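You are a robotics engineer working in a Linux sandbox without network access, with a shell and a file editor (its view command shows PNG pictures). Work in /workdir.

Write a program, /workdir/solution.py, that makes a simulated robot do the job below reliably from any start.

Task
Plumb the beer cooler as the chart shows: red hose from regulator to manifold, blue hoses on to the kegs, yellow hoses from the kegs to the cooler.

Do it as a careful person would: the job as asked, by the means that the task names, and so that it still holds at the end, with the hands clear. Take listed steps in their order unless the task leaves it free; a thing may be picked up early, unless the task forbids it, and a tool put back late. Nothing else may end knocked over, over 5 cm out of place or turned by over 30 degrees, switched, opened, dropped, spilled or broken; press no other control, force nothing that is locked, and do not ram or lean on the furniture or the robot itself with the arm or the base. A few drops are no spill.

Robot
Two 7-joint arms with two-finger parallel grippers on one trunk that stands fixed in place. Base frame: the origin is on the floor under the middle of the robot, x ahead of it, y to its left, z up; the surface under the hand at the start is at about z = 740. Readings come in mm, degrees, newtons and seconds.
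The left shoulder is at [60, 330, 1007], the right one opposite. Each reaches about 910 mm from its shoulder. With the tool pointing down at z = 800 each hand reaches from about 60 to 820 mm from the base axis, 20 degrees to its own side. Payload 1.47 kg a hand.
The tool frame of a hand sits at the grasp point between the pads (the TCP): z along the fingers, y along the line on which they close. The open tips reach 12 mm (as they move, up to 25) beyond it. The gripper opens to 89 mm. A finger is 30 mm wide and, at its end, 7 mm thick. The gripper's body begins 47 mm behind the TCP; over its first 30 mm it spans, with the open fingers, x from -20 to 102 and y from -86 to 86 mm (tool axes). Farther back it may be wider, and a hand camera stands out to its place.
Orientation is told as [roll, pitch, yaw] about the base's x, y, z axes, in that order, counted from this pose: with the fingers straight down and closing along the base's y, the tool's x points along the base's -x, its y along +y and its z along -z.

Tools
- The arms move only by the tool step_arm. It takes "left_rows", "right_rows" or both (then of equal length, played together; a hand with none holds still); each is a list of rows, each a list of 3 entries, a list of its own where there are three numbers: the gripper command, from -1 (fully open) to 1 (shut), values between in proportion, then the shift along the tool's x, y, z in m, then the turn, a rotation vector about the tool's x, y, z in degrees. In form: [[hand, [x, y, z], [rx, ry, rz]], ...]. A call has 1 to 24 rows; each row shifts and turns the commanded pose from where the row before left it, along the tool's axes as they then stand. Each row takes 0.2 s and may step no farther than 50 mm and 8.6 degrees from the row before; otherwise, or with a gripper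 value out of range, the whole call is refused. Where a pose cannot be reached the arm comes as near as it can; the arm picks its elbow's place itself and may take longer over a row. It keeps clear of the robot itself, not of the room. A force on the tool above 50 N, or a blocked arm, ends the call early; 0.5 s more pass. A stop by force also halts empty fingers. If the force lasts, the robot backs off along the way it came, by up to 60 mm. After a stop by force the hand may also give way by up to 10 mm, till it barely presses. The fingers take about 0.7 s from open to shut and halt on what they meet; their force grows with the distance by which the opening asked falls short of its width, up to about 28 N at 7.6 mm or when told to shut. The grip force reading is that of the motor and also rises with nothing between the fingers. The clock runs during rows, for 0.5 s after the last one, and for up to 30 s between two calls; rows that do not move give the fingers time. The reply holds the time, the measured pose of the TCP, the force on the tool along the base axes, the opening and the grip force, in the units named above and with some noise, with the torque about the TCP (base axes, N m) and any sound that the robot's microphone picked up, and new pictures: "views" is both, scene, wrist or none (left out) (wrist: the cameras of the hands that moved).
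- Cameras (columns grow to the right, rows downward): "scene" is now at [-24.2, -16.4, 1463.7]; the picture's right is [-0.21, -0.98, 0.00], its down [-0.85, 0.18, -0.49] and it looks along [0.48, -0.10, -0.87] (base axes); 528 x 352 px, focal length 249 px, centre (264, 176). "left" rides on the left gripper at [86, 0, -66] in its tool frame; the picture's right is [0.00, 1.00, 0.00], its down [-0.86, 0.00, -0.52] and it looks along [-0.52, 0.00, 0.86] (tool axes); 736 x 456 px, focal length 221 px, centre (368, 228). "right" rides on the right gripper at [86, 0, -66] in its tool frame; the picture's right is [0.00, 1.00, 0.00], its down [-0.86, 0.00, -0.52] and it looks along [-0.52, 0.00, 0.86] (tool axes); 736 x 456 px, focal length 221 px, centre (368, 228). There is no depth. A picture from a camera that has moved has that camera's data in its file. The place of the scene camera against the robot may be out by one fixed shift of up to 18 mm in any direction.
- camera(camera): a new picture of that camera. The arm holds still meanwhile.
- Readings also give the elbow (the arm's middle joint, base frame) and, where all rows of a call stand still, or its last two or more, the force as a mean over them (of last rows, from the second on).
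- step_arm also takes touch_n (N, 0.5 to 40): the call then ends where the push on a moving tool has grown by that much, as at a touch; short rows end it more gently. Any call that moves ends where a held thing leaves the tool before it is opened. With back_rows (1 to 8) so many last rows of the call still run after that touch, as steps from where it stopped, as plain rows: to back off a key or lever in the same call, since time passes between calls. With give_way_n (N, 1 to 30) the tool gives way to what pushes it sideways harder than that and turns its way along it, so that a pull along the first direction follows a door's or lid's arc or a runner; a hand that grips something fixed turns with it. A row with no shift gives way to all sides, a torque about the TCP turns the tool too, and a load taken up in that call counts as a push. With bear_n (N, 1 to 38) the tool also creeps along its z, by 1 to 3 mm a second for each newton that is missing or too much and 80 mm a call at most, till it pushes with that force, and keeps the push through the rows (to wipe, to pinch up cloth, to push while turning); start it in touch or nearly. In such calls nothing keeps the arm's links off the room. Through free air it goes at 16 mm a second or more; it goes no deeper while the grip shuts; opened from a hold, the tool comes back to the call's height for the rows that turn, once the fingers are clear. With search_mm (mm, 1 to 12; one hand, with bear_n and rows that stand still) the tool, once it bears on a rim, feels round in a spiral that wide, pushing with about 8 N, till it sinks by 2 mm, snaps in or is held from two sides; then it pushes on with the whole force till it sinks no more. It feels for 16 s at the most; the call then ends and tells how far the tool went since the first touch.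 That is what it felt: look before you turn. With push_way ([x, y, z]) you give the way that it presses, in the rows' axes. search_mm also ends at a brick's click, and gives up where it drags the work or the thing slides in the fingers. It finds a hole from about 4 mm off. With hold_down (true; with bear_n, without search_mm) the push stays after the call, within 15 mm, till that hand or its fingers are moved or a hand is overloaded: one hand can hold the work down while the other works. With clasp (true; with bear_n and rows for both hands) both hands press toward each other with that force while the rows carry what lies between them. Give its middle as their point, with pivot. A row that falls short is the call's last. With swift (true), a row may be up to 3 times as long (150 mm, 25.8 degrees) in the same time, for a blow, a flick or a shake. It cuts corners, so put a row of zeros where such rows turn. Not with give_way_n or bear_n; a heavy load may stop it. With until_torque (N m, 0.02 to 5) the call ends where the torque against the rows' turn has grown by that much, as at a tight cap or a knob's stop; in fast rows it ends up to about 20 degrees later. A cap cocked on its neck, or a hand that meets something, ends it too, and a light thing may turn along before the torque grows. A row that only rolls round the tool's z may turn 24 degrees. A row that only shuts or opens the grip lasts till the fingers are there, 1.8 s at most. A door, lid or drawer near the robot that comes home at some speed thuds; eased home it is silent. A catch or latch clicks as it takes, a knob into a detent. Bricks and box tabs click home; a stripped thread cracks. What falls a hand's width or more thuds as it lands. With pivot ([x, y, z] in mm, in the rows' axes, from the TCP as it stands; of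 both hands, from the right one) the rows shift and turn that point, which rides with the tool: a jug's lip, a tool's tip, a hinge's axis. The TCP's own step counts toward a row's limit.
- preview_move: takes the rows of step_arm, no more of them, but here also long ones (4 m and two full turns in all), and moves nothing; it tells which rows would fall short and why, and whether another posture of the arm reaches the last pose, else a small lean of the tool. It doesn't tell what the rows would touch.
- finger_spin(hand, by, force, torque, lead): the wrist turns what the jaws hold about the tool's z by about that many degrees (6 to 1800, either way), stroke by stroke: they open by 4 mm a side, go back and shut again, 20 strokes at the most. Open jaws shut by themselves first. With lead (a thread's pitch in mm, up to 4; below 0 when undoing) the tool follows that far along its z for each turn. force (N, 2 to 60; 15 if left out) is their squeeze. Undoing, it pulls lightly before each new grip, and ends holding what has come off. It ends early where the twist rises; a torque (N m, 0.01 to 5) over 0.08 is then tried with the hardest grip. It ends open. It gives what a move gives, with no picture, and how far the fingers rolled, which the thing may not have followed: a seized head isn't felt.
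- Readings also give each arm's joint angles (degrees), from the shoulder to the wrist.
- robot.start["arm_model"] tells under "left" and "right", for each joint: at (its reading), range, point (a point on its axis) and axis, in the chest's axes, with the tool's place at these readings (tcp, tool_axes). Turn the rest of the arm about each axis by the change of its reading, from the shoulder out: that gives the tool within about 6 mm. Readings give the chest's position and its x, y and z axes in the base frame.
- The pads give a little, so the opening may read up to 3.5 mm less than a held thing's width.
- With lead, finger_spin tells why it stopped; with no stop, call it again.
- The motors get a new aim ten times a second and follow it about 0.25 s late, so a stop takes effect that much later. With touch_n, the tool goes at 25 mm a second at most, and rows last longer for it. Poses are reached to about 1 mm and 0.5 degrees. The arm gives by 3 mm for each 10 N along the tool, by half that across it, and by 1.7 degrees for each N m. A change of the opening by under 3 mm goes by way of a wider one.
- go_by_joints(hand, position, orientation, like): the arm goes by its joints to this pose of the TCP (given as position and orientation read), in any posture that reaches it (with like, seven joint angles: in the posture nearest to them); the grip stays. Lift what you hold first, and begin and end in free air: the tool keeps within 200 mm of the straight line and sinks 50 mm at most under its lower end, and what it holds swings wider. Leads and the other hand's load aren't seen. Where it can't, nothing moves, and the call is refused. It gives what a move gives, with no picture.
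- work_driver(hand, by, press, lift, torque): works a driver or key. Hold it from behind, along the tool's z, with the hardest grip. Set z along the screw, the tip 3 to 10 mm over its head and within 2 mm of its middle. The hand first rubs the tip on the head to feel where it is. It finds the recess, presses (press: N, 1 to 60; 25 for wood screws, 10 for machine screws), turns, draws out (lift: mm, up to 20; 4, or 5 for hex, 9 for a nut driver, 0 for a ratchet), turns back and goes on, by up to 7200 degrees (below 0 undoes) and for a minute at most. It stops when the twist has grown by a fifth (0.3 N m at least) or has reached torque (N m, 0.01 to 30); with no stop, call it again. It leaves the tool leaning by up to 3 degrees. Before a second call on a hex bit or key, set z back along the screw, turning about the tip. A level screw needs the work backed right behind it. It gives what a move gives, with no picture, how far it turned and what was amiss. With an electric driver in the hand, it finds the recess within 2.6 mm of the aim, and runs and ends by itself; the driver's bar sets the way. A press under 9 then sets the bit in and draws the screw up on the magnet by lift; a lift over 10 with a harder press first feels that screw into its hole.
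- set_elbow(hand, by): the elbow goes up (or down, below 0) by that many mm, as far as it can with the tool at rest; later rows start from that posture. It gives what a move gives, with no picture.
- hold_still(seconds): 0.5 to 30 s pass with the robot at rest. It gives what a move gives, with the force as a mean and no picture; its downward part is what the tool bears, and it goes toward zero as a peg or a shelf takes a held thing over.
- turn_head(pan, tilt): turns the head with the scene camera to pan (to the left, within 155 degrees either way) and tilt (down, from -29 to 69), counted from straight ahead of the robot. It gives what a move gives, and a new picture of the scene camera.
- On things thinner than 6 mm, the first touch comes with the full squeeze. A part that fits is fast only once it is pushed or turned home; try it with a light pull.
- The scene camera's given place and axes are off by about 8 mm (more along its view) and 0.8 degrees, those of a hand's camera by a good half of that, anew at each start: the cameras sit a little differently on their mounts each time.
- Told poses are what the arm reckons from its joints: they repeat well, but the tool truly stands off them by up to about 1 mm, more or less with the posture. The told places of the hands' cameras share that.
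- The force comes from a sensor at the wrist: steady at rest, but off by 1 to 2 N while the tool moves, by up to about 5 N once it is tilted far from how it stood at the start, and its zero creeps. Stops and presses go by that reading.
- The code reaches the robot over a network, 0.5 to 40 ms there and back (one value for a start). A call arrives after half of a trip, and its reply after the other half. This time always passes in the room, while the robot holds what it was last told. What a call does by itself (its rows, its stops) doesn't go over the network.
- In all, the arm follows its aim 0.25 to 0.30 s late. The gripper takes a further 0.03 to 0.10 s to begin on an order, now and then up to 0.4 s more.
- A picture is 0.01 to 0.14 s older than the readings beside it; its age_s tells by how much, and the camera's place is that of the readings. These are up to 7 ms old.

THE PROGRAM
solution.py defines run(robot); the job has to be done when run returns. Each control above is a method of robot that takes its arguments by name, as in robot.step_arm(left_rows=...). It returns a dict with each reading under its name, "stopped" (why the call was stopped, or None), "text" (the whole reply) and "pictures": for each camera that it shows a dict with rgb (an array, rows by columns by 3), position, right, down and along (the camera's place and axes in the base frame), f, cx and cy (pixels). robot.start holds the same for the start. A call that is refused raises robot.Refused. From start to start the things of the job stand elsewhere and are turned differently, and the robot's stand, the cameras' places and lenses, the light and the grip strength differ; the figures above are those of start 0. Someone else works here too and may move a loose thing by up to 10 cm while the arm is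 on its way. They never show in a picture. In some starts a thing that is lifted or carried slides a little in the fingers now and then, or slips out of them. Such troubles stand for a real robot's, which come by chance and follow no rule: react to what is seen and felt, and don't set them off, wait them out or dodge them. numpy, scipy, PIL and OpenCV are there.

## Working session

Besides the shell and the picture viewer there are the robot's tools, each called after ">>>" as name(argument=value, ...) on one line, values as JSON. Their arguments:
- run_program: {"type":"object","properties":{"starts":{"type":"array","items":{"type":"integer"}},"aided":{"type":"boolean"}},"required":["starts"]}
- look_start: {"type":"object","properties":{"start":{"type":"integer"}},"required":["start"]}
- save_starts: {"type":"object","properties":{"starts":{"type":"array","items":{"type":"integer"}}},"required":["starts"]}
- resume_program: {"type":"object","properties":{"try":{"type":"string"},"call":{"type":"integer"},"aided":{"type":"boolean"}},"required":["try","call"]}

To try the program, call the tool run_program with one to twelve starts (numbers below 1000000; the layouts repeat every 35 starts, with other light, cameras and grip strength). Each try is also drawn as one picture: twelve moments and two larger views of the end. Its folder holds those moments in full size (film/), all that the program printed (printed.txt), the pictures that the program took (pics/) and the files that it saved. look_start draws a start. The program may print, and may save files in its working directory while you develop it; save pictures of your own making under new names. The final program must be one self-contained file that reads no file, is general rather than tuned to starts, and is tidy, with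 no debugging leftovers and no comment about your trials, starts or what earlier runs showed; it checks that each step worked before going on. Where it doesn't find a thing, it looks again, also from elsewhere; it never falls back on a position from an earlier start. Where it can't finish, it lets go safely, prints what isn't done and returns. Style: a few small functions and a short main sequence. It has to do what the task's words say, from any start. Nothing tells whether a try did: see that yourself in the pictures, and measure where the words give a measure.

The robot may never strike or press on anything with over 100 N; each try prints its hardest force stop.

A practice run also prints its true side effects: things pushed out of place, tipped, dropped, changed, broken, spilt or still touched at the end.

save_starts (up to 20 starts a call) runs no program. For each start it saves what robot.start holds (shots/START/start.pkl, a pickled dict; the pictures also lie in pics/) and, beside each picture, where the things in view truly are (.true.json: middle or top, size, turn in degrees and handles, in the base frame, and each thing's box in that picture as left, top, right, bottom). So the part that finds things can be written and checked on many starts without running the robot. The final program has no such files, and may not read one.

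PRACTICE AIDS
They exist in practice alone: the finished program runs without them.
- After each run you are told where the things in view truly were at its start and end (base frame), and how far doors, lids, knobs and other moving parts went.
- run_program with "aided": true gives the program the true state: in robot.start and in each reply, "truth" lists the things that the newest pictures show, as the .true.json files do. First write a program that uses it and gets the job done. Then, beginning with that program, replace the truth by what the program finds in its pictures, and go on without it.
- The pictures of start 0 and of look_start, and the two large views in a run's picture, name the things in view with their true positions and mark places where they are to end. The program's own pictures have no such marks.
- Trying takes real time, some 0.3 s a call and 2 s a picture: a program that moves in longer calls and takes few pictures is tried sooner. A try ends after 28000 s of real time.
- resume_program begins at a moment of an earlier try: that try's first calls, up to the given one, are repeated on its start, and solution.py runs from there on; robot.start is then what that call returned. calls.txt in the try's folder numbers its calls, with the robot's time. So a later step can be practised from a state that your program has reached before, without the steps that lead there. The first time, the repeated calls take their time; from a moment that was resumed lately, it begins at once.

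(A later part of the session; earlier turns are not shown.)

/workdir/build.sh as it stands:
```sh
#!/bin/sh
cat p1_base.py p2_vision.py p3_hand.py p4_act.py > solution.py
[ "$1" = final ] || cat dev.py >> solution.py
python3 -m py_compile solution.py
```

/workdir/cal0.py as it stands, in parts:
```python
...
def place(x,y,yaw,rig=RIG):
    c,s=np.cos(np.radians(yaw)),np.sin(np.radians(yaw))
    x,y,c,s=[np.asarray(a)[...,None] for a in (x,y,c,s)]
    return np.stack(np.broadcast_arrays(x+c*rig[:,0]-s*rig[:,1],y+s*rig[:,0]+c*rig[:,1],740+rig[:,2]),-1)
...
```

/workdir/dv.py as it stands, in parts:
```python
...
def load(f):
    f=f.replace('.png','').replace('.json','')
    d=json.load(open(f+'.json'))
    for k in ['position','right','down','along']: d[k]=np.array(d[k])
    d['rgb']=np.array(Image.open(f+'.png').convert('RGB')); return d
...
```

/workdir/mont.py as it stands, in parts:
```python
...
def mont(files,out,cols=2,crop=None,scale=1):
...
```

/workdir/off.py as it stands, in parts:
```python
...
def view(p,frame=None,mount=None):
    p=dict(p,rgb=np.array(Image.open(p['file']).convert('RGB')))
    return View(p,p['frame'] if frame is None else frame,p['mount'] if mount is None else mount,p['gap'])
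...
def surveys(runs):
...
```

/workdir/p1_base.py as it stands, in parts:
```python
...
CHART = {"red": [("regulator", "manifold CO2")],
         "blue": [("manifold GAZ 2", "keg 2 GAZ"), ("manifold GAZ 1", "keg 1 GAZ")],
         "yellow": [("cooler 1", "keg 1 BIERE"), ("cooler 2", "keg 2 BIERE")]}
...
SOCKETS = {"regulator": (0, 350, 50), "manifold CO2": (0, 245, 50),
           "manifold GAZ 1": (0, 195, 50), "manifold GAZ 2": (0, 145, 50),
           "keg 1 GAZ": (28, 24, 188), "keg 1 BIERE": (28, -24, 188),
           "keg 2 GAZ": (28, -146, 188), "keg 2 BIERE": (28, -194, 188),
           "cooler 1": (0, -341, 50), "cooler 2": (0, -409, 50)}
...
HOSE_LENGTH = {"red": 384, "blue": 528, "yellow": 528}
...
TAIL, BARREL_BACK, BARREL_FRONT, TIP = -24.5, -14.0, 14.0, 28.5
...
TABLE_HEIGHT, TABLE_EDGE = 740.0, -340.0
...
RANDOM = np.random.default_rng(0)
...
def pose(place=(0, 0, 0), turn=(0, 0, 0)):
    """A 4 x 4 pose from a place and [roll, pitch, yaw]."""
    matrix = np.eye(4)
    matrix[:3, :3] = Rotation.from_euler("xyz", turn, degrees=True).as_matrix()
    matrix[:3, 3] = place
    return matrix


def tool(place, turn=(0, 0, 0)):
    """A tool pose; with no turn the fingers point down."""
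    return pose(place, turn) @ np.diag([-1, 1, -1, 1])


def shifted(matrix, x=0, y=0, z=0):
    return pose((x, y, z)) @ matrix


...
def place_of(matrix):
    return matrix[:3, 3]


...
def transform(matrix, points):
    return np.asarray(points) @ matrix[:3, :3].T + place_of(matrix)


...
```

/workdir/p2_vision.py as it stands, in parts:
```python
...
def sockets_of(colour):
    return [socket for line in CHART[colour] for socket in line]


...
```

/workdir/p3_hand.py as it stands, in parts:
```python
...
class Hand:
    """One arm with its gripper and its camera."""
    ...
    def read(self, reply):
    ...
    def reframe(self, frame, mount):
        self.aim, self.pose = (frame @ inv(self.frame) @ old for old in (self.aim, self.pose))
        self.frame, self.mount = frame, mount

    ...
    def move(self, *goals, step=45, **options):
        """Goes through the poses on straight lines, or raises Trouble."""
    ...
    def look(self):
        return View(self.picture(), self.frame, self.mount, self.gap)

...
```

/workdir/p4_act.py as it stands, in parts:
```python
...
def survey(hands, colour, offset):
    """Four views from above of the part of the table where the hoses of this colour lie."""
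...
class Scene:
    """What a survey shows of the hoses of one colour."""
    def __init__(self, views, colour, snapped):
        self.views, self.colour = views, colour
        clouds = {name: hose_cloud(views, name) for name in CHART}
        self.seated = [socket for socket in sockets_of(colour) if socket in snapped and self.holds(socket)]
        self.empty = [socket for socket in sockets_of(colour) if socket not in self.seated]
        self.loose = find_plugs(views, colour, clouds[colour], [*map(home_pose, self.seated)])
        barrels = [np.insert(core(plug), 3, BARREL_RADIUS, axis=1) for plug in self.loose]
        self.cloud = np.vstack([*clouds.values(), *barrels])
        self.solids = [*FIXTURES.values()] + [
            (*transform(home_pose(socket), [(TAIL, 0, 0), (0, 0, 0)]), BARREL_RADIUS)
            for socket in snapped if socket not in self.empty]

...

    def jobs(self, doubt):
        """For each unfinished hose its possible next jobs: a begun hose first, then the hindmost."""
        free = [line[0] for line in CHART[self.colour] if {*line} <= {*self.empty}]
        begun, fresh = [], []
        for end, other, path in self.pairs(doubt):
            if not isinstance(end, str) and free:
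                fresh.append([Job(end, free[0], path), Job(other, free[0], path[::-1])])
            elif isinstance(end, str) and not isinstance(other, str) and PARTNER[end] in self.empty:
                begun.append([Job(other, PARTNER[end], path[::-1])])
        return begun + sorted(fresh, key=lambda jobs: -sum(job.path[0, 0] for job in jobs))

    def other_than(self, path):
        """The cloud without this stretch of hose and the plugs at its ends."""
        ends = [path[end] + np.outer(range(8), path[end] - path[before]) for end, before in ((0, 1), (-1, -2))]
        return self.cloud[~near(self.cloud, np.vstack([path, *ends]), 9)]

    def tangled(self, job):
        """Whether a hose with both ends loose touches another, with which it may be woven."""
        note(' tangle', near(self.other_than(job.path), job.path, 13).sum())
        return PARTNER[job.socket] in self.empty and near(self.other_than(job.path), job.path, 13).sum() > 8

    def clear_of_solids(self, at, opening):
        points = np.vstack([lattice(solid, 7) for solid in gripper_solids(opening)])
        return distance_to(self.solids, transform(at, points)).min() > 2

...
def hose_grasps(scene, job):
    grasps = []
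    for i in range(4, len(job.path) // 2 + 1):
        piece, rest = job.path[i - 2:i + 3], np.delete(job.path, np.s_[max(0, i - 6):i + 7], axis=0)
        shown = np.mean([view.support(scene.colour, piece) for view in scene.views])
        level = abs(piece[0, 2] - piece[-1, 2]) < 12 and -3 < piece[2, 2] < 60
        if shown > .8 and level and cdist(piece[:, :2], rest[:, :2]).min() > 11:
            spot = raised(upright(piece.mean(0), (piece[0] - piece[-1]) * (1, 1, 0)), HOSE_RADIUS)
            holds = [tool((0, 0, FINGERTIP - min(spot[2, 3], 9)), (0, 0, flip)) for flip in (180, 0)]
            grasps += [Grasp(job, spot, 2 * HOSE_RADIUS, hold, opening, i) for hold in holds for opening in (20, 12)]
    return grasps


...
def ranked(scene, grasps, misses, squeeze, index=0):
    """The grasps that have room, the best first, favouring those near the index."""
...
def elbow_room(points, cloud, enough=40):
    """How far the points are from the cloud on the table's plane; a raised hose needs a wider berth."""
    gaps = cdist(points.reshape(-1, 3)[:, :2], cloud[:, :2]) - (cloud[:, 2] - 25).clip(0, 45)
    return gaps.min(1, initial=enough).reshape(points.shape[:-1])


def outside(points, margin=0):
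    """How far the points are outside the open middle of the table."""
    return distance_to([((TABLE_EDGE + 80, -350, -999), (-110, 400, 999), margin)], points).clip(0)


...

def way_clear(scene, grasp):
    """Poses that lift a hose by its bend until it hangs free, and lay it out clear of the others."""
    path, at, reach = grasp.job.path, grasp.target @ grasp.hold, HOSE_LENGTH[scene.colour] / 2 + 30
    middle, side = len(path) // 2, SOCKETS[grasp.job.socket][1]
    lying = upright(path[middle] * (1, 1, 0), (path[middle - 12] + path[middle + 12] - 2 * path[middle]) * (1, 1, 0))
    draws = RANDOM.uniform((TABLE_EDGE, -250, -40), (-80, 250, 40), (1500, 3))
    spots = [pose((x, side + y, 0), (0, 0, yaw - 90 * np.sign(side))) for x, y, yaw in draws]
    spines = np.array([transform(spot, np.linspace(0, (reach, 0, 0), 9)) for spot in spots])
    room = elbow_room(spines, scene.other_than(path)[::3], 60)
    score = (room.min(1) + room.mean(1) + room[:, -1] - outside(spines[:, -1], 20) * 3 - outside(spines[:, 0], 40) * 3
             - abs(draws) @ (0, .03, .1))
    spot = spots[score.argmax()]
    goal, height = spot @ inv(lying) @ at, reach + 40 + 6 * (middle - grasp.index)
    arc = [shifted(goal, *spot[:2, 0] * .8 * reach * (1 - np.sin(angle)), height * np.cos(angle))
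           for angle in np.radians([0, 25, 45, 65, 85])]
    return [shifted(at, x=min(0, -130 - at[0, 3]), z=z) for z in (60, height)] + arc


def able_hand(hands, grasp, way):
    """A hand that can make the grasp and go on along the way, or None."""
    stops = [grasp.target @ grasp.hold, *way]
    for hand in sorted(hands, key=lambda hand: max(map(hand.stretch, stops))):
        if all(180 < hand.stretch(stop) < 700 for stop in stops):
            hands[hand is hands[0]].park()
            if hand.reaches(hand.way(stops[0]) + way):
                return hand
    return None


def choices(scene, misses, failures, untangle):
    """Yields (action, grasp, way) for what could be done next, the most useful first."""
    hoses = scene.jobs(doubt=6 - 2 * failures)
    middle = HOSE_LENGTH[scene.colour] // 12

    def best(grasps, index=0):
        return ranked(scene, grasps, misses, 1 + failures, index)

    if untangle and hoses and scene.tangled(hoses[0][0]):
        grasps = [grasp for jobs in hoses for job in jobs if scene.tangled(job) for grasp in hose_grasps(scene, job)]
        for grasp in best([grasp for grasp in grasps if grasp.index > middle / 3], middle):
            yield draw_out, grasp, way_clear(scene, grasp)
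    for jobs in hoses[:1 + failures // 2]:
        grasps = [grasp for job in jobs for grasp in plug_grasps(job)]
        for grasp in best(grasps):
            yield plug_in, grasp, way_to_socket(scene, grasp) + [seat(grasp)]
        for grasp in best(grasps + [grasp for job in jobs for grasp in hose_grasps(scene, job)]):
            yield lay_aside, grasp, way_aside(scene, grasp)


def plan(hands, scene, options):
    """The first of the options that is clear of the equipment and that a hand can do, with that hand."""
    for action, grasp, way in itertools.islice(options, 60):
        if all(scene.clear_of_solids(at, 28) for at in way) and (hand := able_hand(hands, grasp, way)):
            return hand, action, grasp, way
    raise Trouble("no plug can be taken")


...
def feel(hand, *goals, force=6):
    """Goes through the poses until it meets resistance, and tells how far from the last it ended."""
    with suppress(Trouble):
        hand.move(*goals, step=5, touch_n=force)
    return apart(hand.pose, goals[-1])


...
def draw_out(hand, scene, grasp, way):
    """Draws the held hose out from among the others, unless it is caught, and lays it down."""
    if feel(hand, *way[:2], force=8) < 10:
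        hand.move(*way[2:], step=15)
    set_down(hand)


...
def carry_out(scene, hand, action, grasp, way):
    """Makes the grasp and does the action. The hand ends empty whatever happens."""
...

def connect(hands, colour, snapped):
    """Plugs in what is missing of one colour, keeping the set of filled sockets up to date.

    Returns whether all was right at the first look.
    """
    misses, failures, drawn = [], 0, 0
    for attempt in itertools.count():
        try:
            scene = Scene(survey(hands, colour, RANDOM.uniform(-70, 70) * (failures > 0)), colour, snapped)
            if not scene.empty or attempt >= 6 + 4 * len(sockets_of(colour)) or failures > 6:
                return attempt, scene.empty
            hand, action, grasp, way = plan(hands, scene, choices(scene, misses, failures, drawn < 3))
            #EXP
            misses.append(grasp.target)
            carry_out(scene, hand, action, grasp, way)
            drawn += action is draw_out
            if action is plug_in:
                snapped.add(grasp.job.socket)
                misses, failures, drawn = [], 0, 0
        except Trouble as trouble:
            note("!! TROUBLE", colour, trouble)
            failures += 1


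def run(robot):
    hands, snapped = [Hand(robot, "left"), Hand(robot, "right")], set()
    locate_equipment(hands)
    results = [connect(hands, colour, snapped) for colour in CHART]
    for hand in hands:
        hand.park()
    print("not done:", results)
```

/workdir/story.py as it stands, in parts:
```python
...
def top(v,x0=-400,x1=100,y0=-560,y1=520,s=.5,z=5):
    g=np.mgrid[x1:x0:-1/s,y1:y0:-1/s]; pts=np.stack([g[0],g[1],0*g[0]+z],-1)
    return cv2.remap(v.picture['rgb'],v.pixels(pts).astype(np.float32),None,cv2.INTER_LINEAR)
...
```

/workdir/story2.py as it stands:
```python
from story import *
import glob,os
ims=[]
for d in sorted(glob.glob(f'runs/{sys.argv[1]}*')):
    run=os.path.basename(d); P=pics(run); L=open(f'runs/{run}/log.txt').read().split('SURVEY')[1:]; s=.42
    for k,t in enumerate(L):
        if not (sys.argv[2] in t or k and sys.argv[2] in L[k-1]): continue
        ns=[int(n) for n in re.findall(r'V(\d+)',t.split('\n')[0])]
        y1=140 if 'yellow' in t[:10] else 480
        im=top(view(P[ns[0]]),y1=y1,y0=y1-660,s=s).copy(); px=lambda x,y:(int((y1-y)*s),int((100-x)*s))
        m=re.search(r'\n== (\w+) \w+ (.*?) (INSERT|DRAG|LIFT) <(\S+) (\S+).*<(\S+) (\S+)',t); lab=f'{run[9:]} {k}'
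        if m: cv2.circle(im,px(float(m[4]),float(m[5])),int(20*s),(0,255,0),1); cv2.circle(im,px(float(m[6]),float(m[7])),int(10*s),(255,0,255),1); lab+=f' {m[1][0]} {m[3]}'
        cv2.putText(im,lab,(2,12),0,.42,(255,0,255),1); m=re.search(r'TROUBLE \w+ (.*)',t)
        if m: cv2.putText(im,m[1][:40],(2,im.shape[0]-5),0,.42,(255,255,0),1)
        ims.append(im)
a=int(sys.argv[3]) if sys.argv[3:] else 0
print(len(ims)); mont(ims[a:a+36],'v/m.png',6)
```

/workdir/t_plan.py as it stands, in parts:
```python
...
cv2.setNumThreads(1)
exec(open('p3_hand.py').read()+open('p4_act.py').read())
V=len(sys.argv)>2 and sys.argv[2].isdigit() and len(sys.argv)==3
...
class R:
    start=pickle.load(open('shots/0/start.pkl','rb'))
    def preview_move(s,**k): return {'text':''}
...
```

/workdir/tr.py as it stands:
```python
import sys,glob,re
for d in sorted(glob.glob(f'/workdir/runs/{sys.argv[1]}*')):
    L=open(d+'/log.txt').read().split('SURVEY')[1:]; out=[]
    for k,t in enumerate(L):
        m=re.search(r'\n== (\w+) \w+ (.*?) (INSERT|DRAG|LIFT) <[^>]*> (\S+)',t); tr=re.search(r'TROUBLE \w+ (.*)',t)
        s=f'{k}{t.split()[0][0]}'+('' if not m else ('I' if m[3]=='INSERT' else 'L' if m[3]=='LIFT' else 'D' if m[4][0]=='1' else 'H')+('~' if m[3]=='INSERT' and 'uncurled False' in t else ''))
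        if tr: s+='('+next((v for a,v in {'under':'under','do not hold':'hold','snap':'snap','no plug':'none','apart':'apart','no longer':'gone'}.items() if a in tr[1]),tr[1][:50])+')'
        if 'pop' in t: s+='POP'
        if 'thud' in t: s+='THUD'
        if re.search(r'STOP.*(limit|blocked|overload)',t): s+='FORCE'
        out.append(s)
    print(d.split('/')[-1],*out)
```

```bash
cd /workdir && cp p4_act.py v/p4_012.py && python3 - <<'E'
s=open('p4_act.py').read()
def rep(a,b,new):
    global s
    i=s.index(a); j=s.index(b,i); s=s[:i]+new+s[j:]
rep('    def tangled(','    def clear_of_solids','''    def tangled(self, paths):
        """Whether one of these hoses crosses the other, or lies under one of a later colour."""
        note(' tangle', [np.sort(cdist(path[:, :2], np.vstack([self.later, *paths[:i]])[:, :2]).min(0))[:4] for i, path in enumerate(paths)])
        return any((cdist(path[:, :2], np.vstack([self.later, *paths[:i]])[:, :2]) < 3.5).any()
                   for i, path in enumerate(paths))

''')
s=s.replace('''        self.cloud = np.vstack([*clouds.values(), *barrels])
''','''        self.cloud = np.vstack([*clouds.values(), *barrels])
        self.later = clouds["blue"][(clouds["blue"][:, 2] < 20) & (colour == "red"), :3]
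''')
s=s.replace('''        if shown > .8 and level and cdist''','''        straight = norm(job.path[i - 4] - 2 * job.path[i] + job.path[i + 4]) < 11
        if shown > .8 and level and straight and cdist''')
rep('def way_clear(','def able_hand','''def way_clear(scene, grasp):
    """Poses that lift a hose until it hangs free, and trail it back onto the table clear of the others."""
    path, side, leg = grasp.job.path, SOCKETS[grasp.job.socket][1], 6 * grasp.index + TIP - TAIL
    across = transform(inv(grasp.target), path[-grasp.index])[1].clip(-40, 40)
    outline = np.linspace([(-50, 0, 0), (-50, across, 0)], [(leg, 0, 0), (leg, across, 0)], 12).reshape(-1, 3)
    draws = RANDOM.uniform((TABLE_EDGE, -200, -30), (-80, 250, 30), (1000, 3))
    spots = [pose((x, side + y, 0), (0, 0, yaw - 90 * np.sign(side))) for x, y, yaw in draws]
    laid = np.array([transform(spot, outline) for spot in spots])
    room = elbow_room(laid, scene.other_than(path)[::3], 50)
    score = (room.min(1) + room.mean(1) + room[:, -6:].min(1) - abs(draws) @ (0, .03, .2)
             - 3 * outside(laid[:, -6:], 10).max(1) - 3 * outside(laid, 70).max(1)
             - 3 * (TABLE_EDGE + 90 - laid[..., 0].min(1)).clip(0))
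    lying = shifted(grasp.target, x=grasp.target[0, 3].clip(-200, -130) - grasp.target[0, 3])
    stops = [(grasp.target, 0, .15, 0), (lying, .1, .5, 20), (lying, .2, 1.45, 65)]
    stops += [(spots[score.argmax()], *stop)
              for stop in ((1.1, 1.45, 65), (.9, .9, 55), (.45, .7, 40), (.15, .35, 20), (0, .1, 0))]
    return [spot @ pose((leg * ahead, 0, leg * up), (0, tilt, 0)) @ grasp.hold for spot, ahead, up, tilt in stops]


''')
rep('def choices(','    for jobs in hoses[:1 +','''def choices(scene, misses, failures, uppermost):
    """Yields (action, grasp, way) for what could be done next, the most useful first."""
    hoses = scene.jobs(6 - 2 * failures, uppermost)

    def best(grasps):
        return ranked(scene, grasps, misses, 1 + failures)

''')
s=s.replace('''    def jobs(self, doubt):
        """For each unfinished hose its possible next jobs: a begun hose first, then the hindmost."""
''','''    def jobs(self, doubt, favoured):
        """For each unfinished hose its possible next jobs: a begun hose first, then that nearest a place."""
''').replace('''key=lambda jobs: -sum(job.path[0, 0] for job in jobs))''','''key=lambda jobs: norm(jobs[0].path - favoured, axis=1).min())''')
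s=s.replace('''    if feel(hand, *way[:2], force=8) < 10:
        hand.move(*way[2:], step=15)''','''    if feel(hand, *way[:3], force=8) < 10:
        #PIC
        hand.move(*way[3:], step=15)''')
rep('def connect(','def run(','''def untangle(hands, colour):
    """Lifts a hose of this colour free if it crosses another, with which it may be woven.

    Returns a place near the hose that is best plugged first: the uppermost, or else the hindmost.
    """
    misses, drawn = [], [(999, 0, 0)]
    for attempt in range(4):
        try:
            scene = Scene(survey(hands, colour, RANDOM.uniform(-40, 40) * (attempt > 0)), colour, set())
            hoses = scene.jobs(0, drawn[-1])
            if len(drawn) > 2 or not scene.tangled([jobs[0].path for jobs in hoses]):
                break
            index = HOSE_LENGTH[colour] // 12 - 8
            grasps = [grasp for jobs in hoses for job in jobs for grasp in hose_grasps(scene, job)]
            grasps = ranked(scene, [grasp for grasp in grasps if abs(grasp.index - index) < 12], misses, 1, index)
            hand, action, grasp, way = plan(hands, scene, ((draw_out, grasp, way_clear(scene, grasp)) for grasp in grasps))
            misses.append(grasp.target)
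            carry_out(scene, hand, action, grasp, way)
            drawn.append(place_of(way[-1]) * (1, 1, 0))
        except Trouble as trouble:
            note("!! TROUBLE", colour, trouble)
    return drawn[-1]


def connect(hands, colour, snapped, uppermost):
    """Plugs in what is missing of one colour, keeping the set of filled sockets up to date.

    Returns whether all was right at the first look.
    """
    misses, failures = [], 0
    for attempt in itertools.count():
        try:
            scene = Scene(survey(hands, colour, RANDOM.uniform(-70, 70) * (failures > 0)), colour, snapped)
            if not scene.empty or attempt >= 6 + 4 * len(sockets_of(colour)) or failures > 6:
                return attempt, scene.empty
            hand, action, grasp, way = plan(hands, scene, choices(scene, misses, failures, uppermost))
            misses.append(grasp.target)
            carry_out(scene, hand, action, grasp, way)
            if action is plug_in:
                snapped.add(grasp.job.socket)
                misses, failures = [], 0
        except Trouble as trouble:
            note("!! TROUBLE", colour, trouble)
            failures += 1


''')
s=s.replace('''    results = [connect(hands, colour, snapped) for colour in CHART]''','''    uppermost = {colour: untangle(hands, colour) for colour in reversed(CHART)}
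    #EXP
    results = [connect(hands, colour, snapped, uppermost[colour]) for colour in CHART]''')
open('p4_act.py','w').write(s)
E
cat off.py | head -40; cat > t_unt.py <<'E'
from off import *
from multiprocessing import Pool
cv2.setNumThreads(1)
exec(open('p3_hand.py').read()+open('p4_act.py').read())
N=[]
def note(*a):
    if a[0]==' tangle': N.append([x.round(1).tolist() for x in a[1] if len(x)])
from story import top
class R:
    start=pickle.load(open('shots/0/start.pkl','rb'))
    def preview_move(s,**k): return {'text':''}
Hand.park=lambda s:None
def one(a):
    run,k,col,ps,T,pairs=a; vs=[view(p) for p in ps]; t=time.time()
    hands=[Hand(R(),s) for s in ('left','right')]
    for h in hands: h.aim=tool((290,480*h.sign,1030),(0,0,180)); h.last_joint=20; h.reframe(ps[0]['frame'],np.eye(4))
    sc=Scene(vs,col,set()); hoses=sc.jobs(0,(999,0,0)); tg=sc.tangled([j[0].path for j in hoses])
    s=.46; y1=120 if col=='yellow' else 480; im=top(vs[0],y1=y1,y0=y1-600,x0=-360,x1=80,s=s).copy(); px=lambda p:(int((y1-p[1])*s),int((80-p[0])*s))
    lab=str(N[-1])
    if tg:
      try:
        index = HOSE_LENGTH[col] // 12 - 8
        grasps = [grasp for jobs in hoses for job in jobs for grasp in hose_grasps(sc, job)]
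        grasps = ranked(sc, [grasp for grasp in grasps if abs(grasp.index - index) < 12], [], 1, index)
        h,act,g,way = plan(hands, sc, ((draw_out, grasp, way_clear(sc, grasp)) for grasp in grasps))
        cv2.polylines(im,[np.array([px(p) for p in transform(way[-1]@inv(g.target@g.hold),g.job.path)])],False,(255,0,255),1)
        cv2.circle(im,px(place_of(g.target)),6,(0,255,0),1)
      except Trouble as e: lab=str(e)
    cv2.putText(im,f'{run[1:3]} {run[9:]} {k} {lab} {time.time()-t:.0f}s',(2,12),0,.36,(255,0,255),1)
    return im,tg or min([x[0] for x in N[-1]],default=99)<12
S=list(surveys([os.path.basename(d) for p in sys.argv[1:] for d in sorted(glob.glob('runs/'+p+'*'))]))
S=[x for x,y in zip(S,[None]+S) if y is None or x[2]!=y[2] or x[0]!=y[0]]
Rs=Pool(2).map(one,S,1); print(len(Rs)); mont([im for im,t in Rs if t][:36],'v/m.png',6)
E
OMP_NUM_THREADS=1 timeout 570 python3 t_unt.py 011 012
```

```text
import sys,time,pickle,json,glob,os
from PIL import Image
from mont import mont
exec(open('/workdir/p1_base.py').read()+open('/workdir/p2_vision.py').read())
np.set_printoptions(precision=2,suppress=True,linewidth=170)
def pics(run):
    out=pickle.load(open(f'runs/{run}/views.pkl','rb'))
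    files=sorted(glob.glob(f'runs/{run}/pics/*.json')); files=[f for f in files if 'true' not in f]
    pos={f:json.load(open(f))['position'] for f in files}; files.sort(key=lambda f:int(os.path.basename(f).split('_')[0]))
    res={}; i=3
    for p in out:
        for j in range(i,len(files)):
            if norm(np.array(pos[files[j]])-p['position'])<.11: res[p['n']]=dict(p,file=files[j][:-4]+'png'); i=j+1; break
    return res
def view(p,frame=None,mount=None):
    p=dict(p,rgb=np.array(Image.open(p['file']).convert('RGB')))
    return View(p,p['frame'] if frame is None else frame,p['mount'] if mount is None else mount,p['gap'])
if __name__=='__main__':
    P=pics(sys.argv[1]); mont([P[int(n)]['file'] for n in sys.argv[2:]],'v/m.png')
import re
def surveys(runs):
    for run in runs:
        P=pics(run); last=None
        for k,t in enumerate(open(f'runs/{run}/log.txt').read().split('SURVEY')[1:]):
            col=t.split()[0]; ps=[P[int(n)] for n in re.findall(r'V(\d+)',t.split('\n')[0])]
            T=[];pairs=set()
            for p in ps:
                cur=[]
                for x in p['truth'] or []:
                    if x['name']==col+' hose plug':
                        c=transform(p['frame'],x['centre']); i=next((i for i,q in enumerate(T) if norm(q-c)<6),None)
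                        if i is None: T.append(c); i=len(T)-1
                        cur.append(i)
                if len(cur)==len(sockets_of(col)): pairs={frozenset(cur[i:i+2]) for i in range(0,len(cur),2)}
            key=np.array(T).sum(0); rep=rep+1 if last is not None and norm(key-last)<6 else 0; last=key
            if rep<2 and len(T)<=len(sockets_of(col)): yield run,k,col,ps,np.array(T).reshape(-1,3),pairs
36
```

View /workdir/v/m.png

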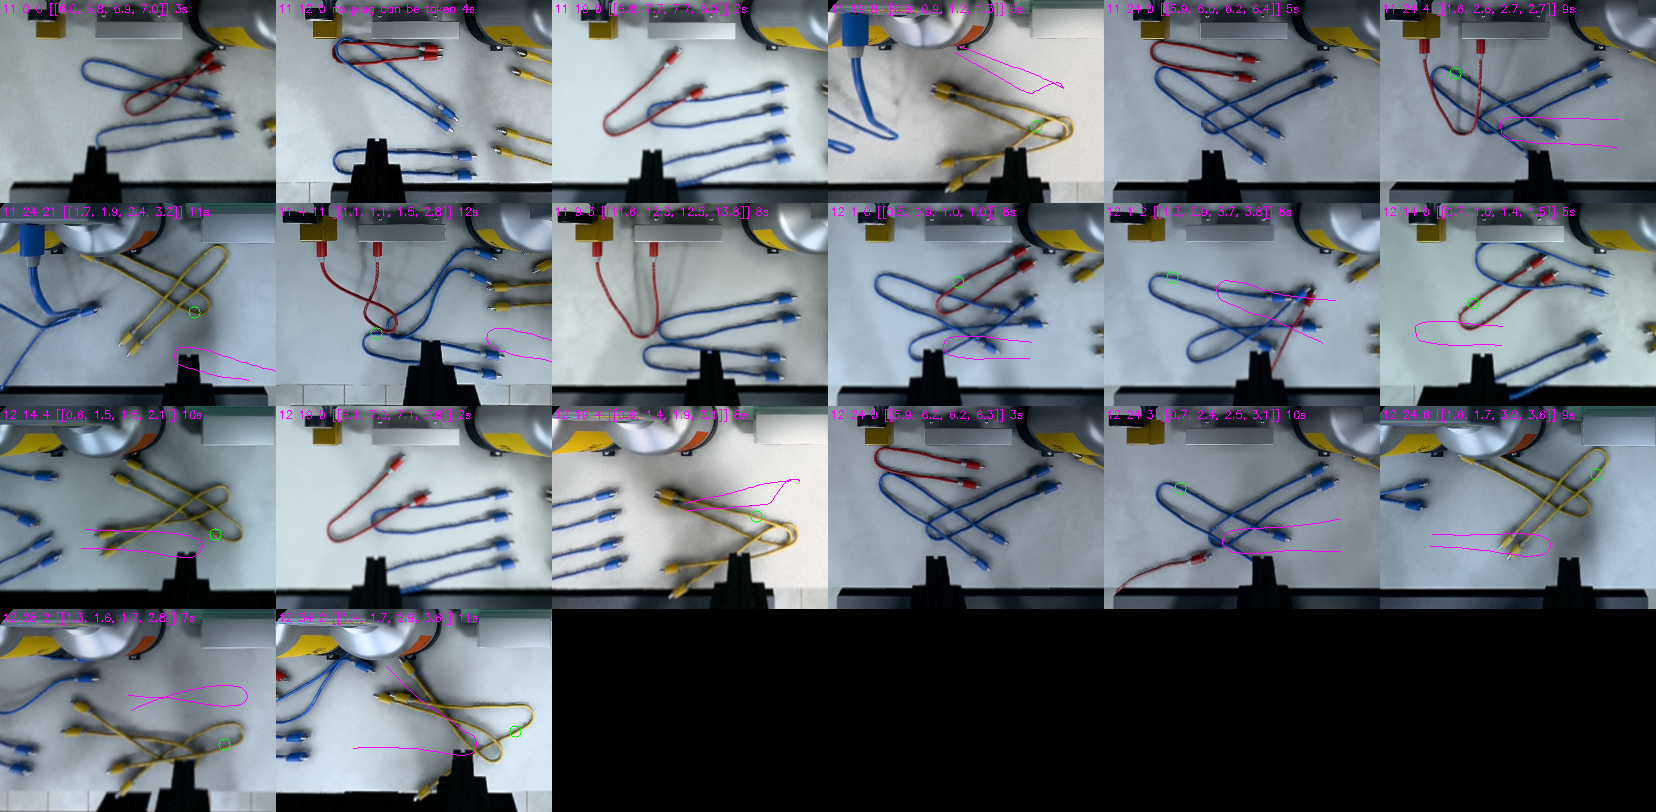

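```bash
cd /workdir && python3 - <<'E'
s=open('p4_act.py').read()
s=s.replace("SOCKETS[grasp.job.socket][1], 6 * grasp.index + TIP - TAIL","SOCKETS[grasp.job.socket][1], HOSE_LENGTH[scene.colour] - 6 * grasp.index - 40")
s=s.replace("if abs(grasp.index - index) < 12]","if grasp.index > index - 17]")
open('p4_act.py','w').write(s)
E
./build.sh && sed -i 's/^    #EXP/    return/; s/^        #PIC/        hand.robot.camera(camera="scene"); hand.look()/' solution.py && python3 -m py_compile solution.py
```

```text
(no output)
```

>>> run_program(starts=[19,24,1,14,28,34,12,2], aided=true)

```text
start 19: the program ran to its end; ended at 329 s after 149 calls; force stops 0; side effects: none; picture: runs/013_start19/film.png
truly, at the start (base frame, mm): red hose middle [347.0, 190.0, 746.0]; red hose plug middle [381.0, 67.0, 748.0], turned 9.0 degrees; red hose plug middle [457.0, 118.0, 748.0], turned 47.0 degrees; blue hose middle [339.0, 50.0, 744.0]; blue hose plug middle [342.0, -104.0, 748.0], turned -173.0 degrees; blue hose plug middle [390.0, -105.0, 748.0], turned 175.0 degrees; blue hose middle [222.0, 39.0, 744.0]; blue hose plug middle [240.0, -119.0, 748.0], turned 174.0 degrees; blue hose plug middle [281.0, -108.0, 748.0], turned 53.0 degrees; yellow hose middle [330.0, -377.0, 745.0]; yellow hose plug middle [373.0, -227.0, 748.0], turned -22.0 degrees; yellow hose plug middle [390.0, -230.0, 748.0], turned -18.0 degrees; yellow hose middle [266.0, -393.0, 750.0]; yellow hose plug middle [186.0, -259.0, 749.0], turned 16.0 degrees; yellow hose plug middle [231.0, -241.0, 748.0], turned 10.0 degrees
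truly, at the end (base frame, mm): red hose middle [347.0, 190.0, 746.0]; red hose plug middle [381.0, 67.0, 748.0], turned 9.0 degrees; red hose plug middle [457.0, 118.0, 748.0], turned 47.0 degrees; blue hose middle [339.0, 50.0, 744.0]; blue hose plug middle [342.0, -104.0, 748.0], turned -173.0 degrees; blue hose plug middle [390.0, -105.0, 748.0], turned 175.0 degrees; blue hose middle [222.0, 39.0, 744.0]; blue hose plug middle [240.0, -119.0, 748.0], turned 174.0 degrees; blue hose plug middle [281.0, -108.0, 748.0], turned 53.0 degrees; yellow hose middle [373.0, -345.0, 747.0]; yellow hose plug middle [319.0, -193.0, 748.0], turned -167.0 degrees; yellow hose plug middle [336.0, -195.0, 748.0], turned -174.0 degrees; yellow hose middle [313.0, -346.0, 745.0]; yellow hose plug middle [185.0, -260.0, 749.0], turned -18.0 degrees; yellow hose plug middle [207.0, -231.0, 748.0], turned -129.0 degrees

start 24: the program ran to its end; ended at 213 s after 102 calls; force stops 0; side effects: none; picture: runs/013_start24/film.png
truly, at the start (base frame, mm): red hose middle [454.0, 289.0, 744.0]; red hose plug middle [411.0, 172.0, 748.0], turned 108.0 degrees; red hose plug middle [453.0, 165.0, 748.0], turned 155.0 degrees; blue hose middle [355.0, 151.0, 745.0]; blue hose plug middle [404.0, 0.0, 748.0], turned -158.0 degrees; blue hose plug middle [439.0, 18.0, 748.0], turned -155.0 degrees; blue hose middle [355.0, 261.0, 746.0]; blue hose plug middle [241.0, 148.0, 749.0], turned -101.0 degrees; blue hose plug middle [295.0, 112.0, 749.0], turned -81.0 degrees; yellow hose middle [410.0, -221.0, 744.0]; yellow hose plug middle [467.0, -73.0, 748.0], turned 16.0 degrees; yellow hose plug middle [497.0, -89.0, 748.0], turned 32.0 degrees; yellow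 hose middle [393.0, -277.0, 747.0]; yellow hose plug middle [272.0, -176.0, 748.0], turned -93.0 degrees; yellow hose plug middle [293.0, -157.0, 748.0], turned -44.0 degrees
truly, at the end (base frame, mm): red hose middle [454.0, 289.0, 744.0]; red hose plug middle [411.0, 172.0, 748.0], turned 108.0 degrees; red hose plug middle [453.0, 165.0, 748.0], turned 155.0 degrees; blue hose middle [355.0, 151.0, 745.0]; blue hose plug middle [404.0, 0.0, 748.0], turned -158.0 degrees; blue hose plug middle [439.0, 18.0, 748.0], turned -155.0 degrees; blue hose middle [355.0, 261.0, 746.0]; blue hose plug middle [241.0, 148.0, 749.0], turned -101.0 degrees; blue hose plug middle [295.0, 112.0, 749.0], turned -81.0 degrees; yellow hose middle [385.0, -434.0, 745.0]; yellow hose plug middle [357.0, -280.0, 749.0], turned -35.0 degrees; yellow hose plug middle [324.0, -286.0, 749.0], turned -74.0 degrees; yellow hose middle [294.0, -231.0, 744.0]; yellow hose plug middle [294.0, -72.0, 748.0], turned 78.0 degrees; yellow hose plug middle [311.0, -76.0, 748.0], turned 132.0 degrees
~~~^^^^^^^^^^^^^^^^^^^^^^^^^^^^^^^^^^^^
  File "solution.py", line 538, in play
    self.read(self.robot.step_arm(**{self.side + "_rows": rows}, **options))
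              ~~~~~~~~~~~~~~~~~~~^^^^^^^^^^^^^^^^^^^^^^^^^^^^^^^^^^^^^^^^^^
  File "solution.py", line 1101, in call
    try: r = getattr(s.r, name)(**k)
             ~~~~~~~~~~~~~~~~~~^^^^^
    return self._answer()
           ~~~~~~~~~~~~^^
Refused: row 1 steps farther than a row can; nothing moved

start 1: the program ran to its end; ended at 364 s after 177 calls; force stops 0; side effects: none; picture: runs/013_start1/film.png
truly, at the start (base frame, mm): red hose middle [397.0, 165.0, 746.0]; red hose plug middle [445.0, 52.0, 748.0], turned -147.0 degrees; red hose plug middle [475.0, 68.0, 748.0], turned -151.0 degrees; blue hose middle [366.0, 263.0, 746.0]; blue hose plug middle [273.0, 132.0, 749.0], turned -126.0 degrees; blue hose plug middle [349.0, 100.0, 749.0], turned -52.0 degrees; blue hose middle [297.0, 189.0, 749.0]; blue hose plug middle [323.0, 37.0, 749.0], turned -106.0 degrees; blue hose plug middle [372.0, 54.0, 753.0], turned 119.0 degrees; yellow hose middle [462.0, -204.0, 744.0]; yellow hose plug middle [423.0, -69.0, 748.0], turned 149.0 degrees; yellow hose plug middle [458.0, -46.0, 748.0], turned 63.0 degrees; yellow hose middle [286.0, -275.0, 744.0]; yellow hose plug middle [260.0, -118.0, 748.0], turned 26.0 degrees; yellow hose plug middle [302.0, -117.0, 748.0], turned 126.0 degrees
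truly, at the end (base frame, mm): red hose middle [274.0, 136.0, 748.0]; red hose plug middle [264.0, 17.0, 750.0], turned -98.0 degrees; red hose plug middle [289.0, 16.0, 748.0], turned -12.0 degrees; blue hose middle [372.0, 227.0, 744.0]; blue hose plug middle [306.0, 78.0, 748.0], turned 121.0 degrees; blue hose plug middle [388.0, 66.0, 748.0], turned 28.0 degrees; blue hose middle [294.0, 303.0, 744.0]; blue hose plug middle [279.0, 146.0, 748.0], turned 4.0 degrees; blue hose plug middle [304.0, 146.0, 748.0], turned 45.0 degrees; yellow hose middle [462.0, -204.0, 744.0]; yellow hose plug middle [423.0, -69.0, 748.0], turned 149.0 degrees; yellow hose plug middle [458.0, -46.0, 748.0], turned 63.0 degrees; yellow hose middle [286.0, -275.0, 744.0]; yellow hose plug middle [260.0, -118.0, 748.0], turned 26.0 degrees; yellow hose plug middle [302.0, -117.0, 748.0], turned 126.0 degrees

start 14: the program ran to its end; ended at 286 s after 139 calls; force stops 0; side effects: none; picture: runs/013_start14/film.png
truly, at the start (base frame, mm): red hose middle [416.0, 279.0, 744.0]; red hose plug middle [468.0, 167.0, 748.0], turned 152.0 degrees; red hose plug middle [503.0, 191.0, 748.0], turned -173.0 degrees; blue hose middle [492.0, 208.0, 746.0]; blue hose plug middle [440.0, 63.0, 748.0], turned 157.0 degrees; blue hose plug middle [480.0, 51.0, 748.0], turned -8.0 degrees; blue hose middle [251.0, 208.0, 743.0]; blue hose plug middle [301.0, 57.0, 748.0], turned -154.0 degrees; blue hose plug middle [339.0, 76.0, 748.0], turned -154.0 degrees; yellow hose middle [411.0, -243.0, 746.0]; yellow hose plug middle [472.0, -93.0, 748.0], turned -27.0 degrees; yellow hose plug middle [505.0, -119.0, 748.0], turned -28.0 degrees; yellow hose middle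 [396.0, -211.0, 749.0]; yellow hose plug middle [320.0, -72.0, 748.0], turned -150.0 degrees; yellow hose plug middle [357.0, -63.0, 749.0], turned -136.0 degrees
truly, at the end (base frame, mm): red hose middle [342.0, 345.0, 746.0]; red hose plug middle [356.0, 224.0, 749.0], turned -16.0 degrees; red hose plug middle [334.0, 223.0, 748.0], turned -3.0 degrees; blue hose middle [487.0, 220.0, 745.0]; blue hose plug middle [409.0, 89.0, 748.0], turned 151.0 degrees; blue hose plug middle [479.0, 53.0, 748.0], turned 163.0 degrees; blue hose middle [251.0, 208.0, 743.0]; blue hose plug middle [301.0, 57.0, 748.0], turned -154.0 degrees; blue hose plug middle [336.0, 75.0, 748.0], turned -157.0 degrees; yellow hose middle [356.0, -35.0, 744.0]; yellow hose plug middle [353.0, 122.0, 748.0], turned 144.0 degrees; yellow hose plug middle [369.0, 121.0, 748.0], turned 169.0 degrees; yellow hose middle [418.0, -216.0, 744.0]; yellow hose plug middle [417.0, -59.0, 748.0], turned 31.0 degrees; yellow hose plug middle [434.0, -59.0, 748.0], turned 109.0 degrees

start 28: the program ran to its end; ended at 269 s after 143 calls; force stops 0; side effects: none; picture: runs/013_start28/film.png
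truly, at the start (base frame, mm): red hose middle [499.0, 350.0, 744.0]; red hose plug middle [510.0, 226.0, 748.0], turned 16.0 degrees; red hose plug middle [550.0, 237.0, 748.0], turned 130.0 degrees; blue hose middle [540.0, 123.0, 757.0]; blue hose plug middle [531.0, -21.0, 748.0], turned 179.0 degrees; blue hose plug middle [575.0, -20.0, 748.0], turned 1.0 degrees; blue hose middle [395.0, 270.0, 744.0]; blue hose plug middle [335.0, 123.0, 748.0], turned 139.0 degrees; blue hose plug middle [376.0, 113.0, 748.0], turned 22.0 degrees; yellow hose middle [392.0, -145.0, 748.0]; yellow hose plug middle [416.0, 8.0, 749.0], turned -144.0 degrees; yellow hose plug middle [469.0, -8.0, 748.0], turned 151.0 degrees; yellow hose middle [380.0, -238.0, 748.0]; yellow hose plug middle [302.0, -107.0, 750.0], turned -2.0 degrees; yellow hose plug middle [337.0, -87.0, 748.0], turned 25.0 degrees
truly, at the end (base frame, mm): red hose middle [499.0, 350.0, 744.0]; red hose plug middle [510.0, 226.0, 748.0], turned 16.0 degrees; red hose plug middle [550.0, 237.0, 748.0], turned 130.0 degrees; blue hose middle [540.0, 123.0, 757.0]; blue hose plug middle [531.0, -21.0, 748.0], turned 179.0 degrees; blue hose plug middle [575.0, -20.0, 748.0], turned 1.0 degrees; blue hose middle [395.0, 270.0, 744.0]; blue hose plug middle [335.0, 123.0, 748.0], turned 139.0 degrees; blue hose plug middle [376.0, 113.0, 748.0], turned 22.0 degrees; yellow hose middle [387.0, -159.0, 745.0]; yellow hose plug middle [423.0, -6.0, 749.0], turned -92.0 degrees; yellow hose plug middle [460.0, -21.0, 748.0], turned 151.0 degrees; yellow hose middle [365.0, -228.0, 751.0]; yellow hose plug middle [370.0, -67.0, 749.0], turned -4.0 degrees; yellow hose plug middle [350.0, -76.0, 748.0], turned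 0.0 degrees

start 34: the program ran to its end; ended at 141 s after 73 calls; force stops 0; side effects: none; picture: runs/013_start34/film.png
truly, at the start (base frame, mm): red hose middle [518.0, 185.0, 744.0]; red hose plug middle [450.0, 84.0, 748.0], turned -18.0 degrees; red hose plug middle [487.0, 63.0, 748.0], turned 129.0 degrees; blue hose middle [463.0, -10.0, 744.0]; blue hose plug middle [505.0, -123.0, 748.0], turned 77.0 degrees; blue hose plug middle [542.0, -143.0, 748.0], turned 110.0 degrees; blue hose middle [333.0, 178.0, 744.0]; blue hose plug middle [311.0, 21.0, 748.0], turned 153.0 degrees; blue hose plug middle [353.0, 21.0, 748.0], turned 37.0 degrees; yellow hose middle [384.0, -315.0, 747.0]; yellow hose plug middle [437.0, -168.0, 748.0], turned -35.0 degrees; yellow hose plug middle [505.0, -216.0, 750.0], turned -140.0 degrees; yellow hose middle [373.0, -371.0, 745.0]; yellow hose plug middle [237.0, -253.0, 748.0], turned -170.0 degrees; yellow hose plug middle [440.0, -204.0, 749.0], turned -122.0 degrees
truly, at the end (base frame, mm): red hose middle [518.0, 185.0, 744.0]; red hose plug middle [450.0, 84.0, 748.0], turned -18.0 degrees; red hose plug middle [487.0, 63.0, 748.0], turned 129.0 degrees; blue hose middle [463.0, -10.0, 744.0]; blue hose middle [333.0, 178.0, 744.0]; blue hose plug middle [311.0, 21.0, 748.0], turned 163.0 degrees; blue hose plug middle [353.0, 21.0, 748.0], turned 37.0 degrees; yellow hose middle [253.0, -189.0, 743.0]; yellow hose plug middle [294.0, -36.0, 748.0], turned -22.0 degrees; yellow hose plug middle [332.0, -51.0, 748.0], turned -22.0 degrees
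~~~^^^^^^^^^^^^^^^^^^^^^^^^^^^^^^^^^^^^
  File "solution.py", line 538, in play
    self.read(self.robot.step_arm(**{self.side + "_rows": rows}, **options))
              ~~~~~~~~~~~~~~~~~~~^^^^^^^^^^^^^^^^^^^^^^^^^^^^^^^^^^^^^^^^^^
  File "solution.py", line 1101, in call
    try: r = getattr(s.r, name)(**k)
             ~~~~~~~~~~~~~~~~~~^^^^^
    return self._answer()
           ~~~~~~~~~~~~^^
Refused: row 1 steps farther than a row can; nothing moved

start 12: the program ran to its end; ended at 186 s after 100 calls; force stops 0; side effects: none; picture: runs/013_start12/film.png
truly, at the start (base frame, mm): red hose middle [466.0, 367.0, 748.0]; red hose plug middle [458.0, 247.0, 749.0], turned -99.0 degrees; red hose plug middle [476.0, 244.0, 748.0], turned -144.0 degrees; blue hose middle [416.0, 342.0, 746.0]; blue hose plug middle [313.0, 220.0, 748.0], turned -33.0 degrees; blue hose plug middle [338.0, 208.0, 748.0], turned -38.0 degrees; blue hose middle [227.0, 331.0, 744.0]; blue hose plug middle [205.0, 174.0, 748.0], turned 153.0 degrees; blue hose plug middle [247.0, 174.0, 748.0], turned 36.0 degrees; yellow hose middle [393.0, -107.0, 744.0]; yellow hose plug middle [421.0, 49.0, 748.0], turned 6.0 degrees; yellow hose plug middle [461.0, 36.0, 748.0], turned 106.0 degrees; yellow hose middle [231.0, -67.0, 744.0]; yellow hose plug middle [256.0, 90.0, 748.0], turned 8.0 degrees; yellow hose plug middle [296.0, 78.0, 748.0], turned 108.0 degrees
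truly, at the end (base frame, mm): red hose middle [466.0, 367.0, 748.0]; red hose plug middle [458.0, 247.0, 749.0], turned -99.0 degrees; red hose plug middle [476.0, 244.0, 748.0], turned -144.0 degrees; blue hose middle [416.0, 342.0, 746.0]; blue hose plug middle [313.0, 220.0, 748.0], turned -33.0 degrees; blue hose plug middle [338.0, 208.0, 748.0], turned -38.0 degrees; blue hose middle [227.0, 331.0, 744.0]; blue hose plug middle [205.0, 174.0, 748.0], turned 153.0 degrees; blue hose plug middle [247.0, 174.0, 748.0], turned 36.0 degrees; yellow hose middle [393.0, -107.0, 744.0]; yellow hose plug middle [421.0, 49.0, 748.0], turned 6.0 degrees; yellow hose plug middle [461.0, 36.0, 748.0], turned 106.0 degrees; yellow hose middle [231.0, -67.0, 744.0]; yellow hose plug middle [256.0, 90.0, 748.0], turned 8.0 degrees; yellow hose plug middle [296.0, 78.0, 748.0], turned 108.0 degrees

start 2: the program ran to its end; ended at 278 s after 130 calls; force stops 0; side effects: none; picture: runs/013_start2/film.png
truly, at the start (base frame, mm): red hose middle [449.0, 302.0, 745.0]; red hose plug middle [386.0, 198.0, 749.0], turned -98.0 degrees; red hose plug middle [427.0, 178.0, 748.0], turned 38.0 degrees; blue hose middle [403.0, 140.0, 747.0]; blue hose plug middle [344.0, -5.0, 748.0], turned 6.0 degrees; blue hose plug middle [385.0, -17.0, 748.0], turned -15.0 degrees; blue hose middle [351.0, 248.0, 746.0]; blue hose plug middle [236.0, 137.0, 748.0], turned -40.0 degrees; blue hose plug middle [270.0, 115.0, 748.0], turned -38.0 degrees; yellow hose middle [450.0, -253.0, 744.0]; yellow hose plug middle [421.0, -111.0, 748.0], turned 133.0 degrees; yellow hose plug middle [459.0, -93.0, 748.0], turned 52.0 degrees; yellow hose middle [295.0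, -234.0, 744.0]; yellow hose plug middle [259.0, -80.0, 748.0], turned 30.0 degrees; yellow hose plug middle [301.0, -76.0, 748.0], turned 130.0 degrees
truly, at the end (base frame, mm): red hose middle [390.0, 460.0, 744.0]; red hose plug middle [372.0, 345.0, 748.0], turned -178.0 degrees; red hose plug middle [389.0, 334.0, 748.0], turned 3.0 degrees; blue hose middle [387.0, 142.0, 744.0]; blue hose plug middle [346.0, -9.0, 748.0], turned -3.0 degrees; blue hose plug middle [383.0, -15.0, 748.0], turned 168.0 degrees; blue hose middle [363.0, 367.0, 750.0]; blue hose plug middle [373.0, 210.0, 748.0], turned -160.0 degrees; blue hose plug middle [393.0, 214.0, 749.0], turned -144.0 degrees; yellow hose middle [450.0, -253.0, 744.0]; yellow hose plug middle [421.0, -111.0, 748.0], turned 133.0 degrees; yellow hose plug middle [459.0, -93.0, 748.0], turned 52.0 degrees; yellow hose middle [295.0, -234.0, 744.0]; yellow hose plug middle [259.0, -80.0, 748.0], turned 30.0 degrees; yellow hose plug middle [301.0, -76.0, 748.0], turned 130.0 degrees
```

```bash
cd /workdir && python3 tr.py 013 && OMP_NUM_THREADS=1 python3 story2.py 013 LIFT; grep -B8 REFUSED runs/013_start34/log.txt | cut -c1-220; grep -B5 REFUSED runs/013_start24/log.txt | cut -c1-220; grep -A14 REFUSED runs/013_start24/log.txt | grep File
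```

```text
013_start1 0y 1bL 2bL 3b 4rL 5r
013_start12 0y 1b 2r(none) 3r(none) 4r(none) 5r(none)
013_start14 0yL 1y 2b 3rL 4r
013_start19 0yL(under) 1yL 2yL 3y 4b 5r
013_start2 0y 1b 2rL 3rL 4r
013_start24 0yL 1yLTHUD
013_start28 0yL 1y(none) 2y(none) 3y(none) 4b 5r
013_start34 0yLTHUD
21
   #60 t107 R 1 <-183.1 -407.4 25.6|0.1 0.0 -62.6> F [-0.7, -0.3, 1.5] gap 5.6 J [62, -88, -85]
   #61 t113 R 24 touch_n <-194.9 -383.8 137.7|-0.2 -15.9 -62.4> F [-0.1, -0.7, -0.2] gap 5.3 J [65, -63, -74]
   #62 t118 R 24 touch_n <-204.8 -363.6 253.7|0.1 -37.8 -62.4> F [0.4, -0.4, -0.8] gap 5.3 J [72, -37, -66]
   #63 t123 R 24 touch_n <-213.7 -347.3 370.2|-0.4 -59.6 -62.0> F [0.2, 0.2, -0.9] gap 5.3 J [75, -20, -67]
   #64 t125 R 6 touch_n <-216.3 -343.6 399.0|0.2 -65.0 -62.6> F [0.0, 0.2, -0.9] gap 5.3 J [74, -16, -68]
   #66 t126 R 1 views <-216.1 -343.7 399.2|0.2 -65.0 -62.6> F [0.4, 0.0, -1.2] gap 5.3 J [74, -16, -68]
   #67 t131 R 24 <-229.2 5.1 394.6|0.3 -65.0 -85.4> F [0.2, -0.2, -0.8] gap 5.3 J [79, -16, -46]
   #68 t133 R 24 <-232.8 73.9 394.3|0.2 -65.2 -89.9> F [0.5, -0.2, -1.1] gap 5.3 J [75, -21, -64] SHORT
   #69 step_arm REFUSED row 1 steps farther than a row can; nothing moved
   #92 t196 R 24 touch_n <-128.7 -235.7 252.2|-0.2 -36.6 -114.7> F [-1.3, 0.6, -0.7] gap 5.7 J [118, -75, -12]
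   #93 t201 R 24 touch_n <-122.3 -219.1 369.5|0.3 -58.0 -115.0> F [-2.0, 1.4, -1.2] gap 5.7 J [161, -106, -15]
   #94 t203 R 8 touch_n <-119.7 -214.2 407.4|0.9 -64.9 -115.7> F [-2.1, 1.3, -1.1] gap 5.7 J [172, -111, -15]
   #96 t204 R 1 views <-119.8 -214.3 407.2|0.8 -64.9 -115.7> F [-2.2, 1.3, -0.9] gap 5.7 J [172, -111, -15]
   #97 t205 R 24 <-118.2 -190.5 407.1|0.7 -64.7 -113.0> F [-2.2, 1.4, -0.9] gap 5.7 J [175, -93, 2] SHORT
   #98 step_arm REFUSED row 1 steps farther than a row can; nothing moved
  File "solution.py", line 1146, in run
  File "solution.py", line 1072, in run
  File "solution.py", line 1040, in untangle
```

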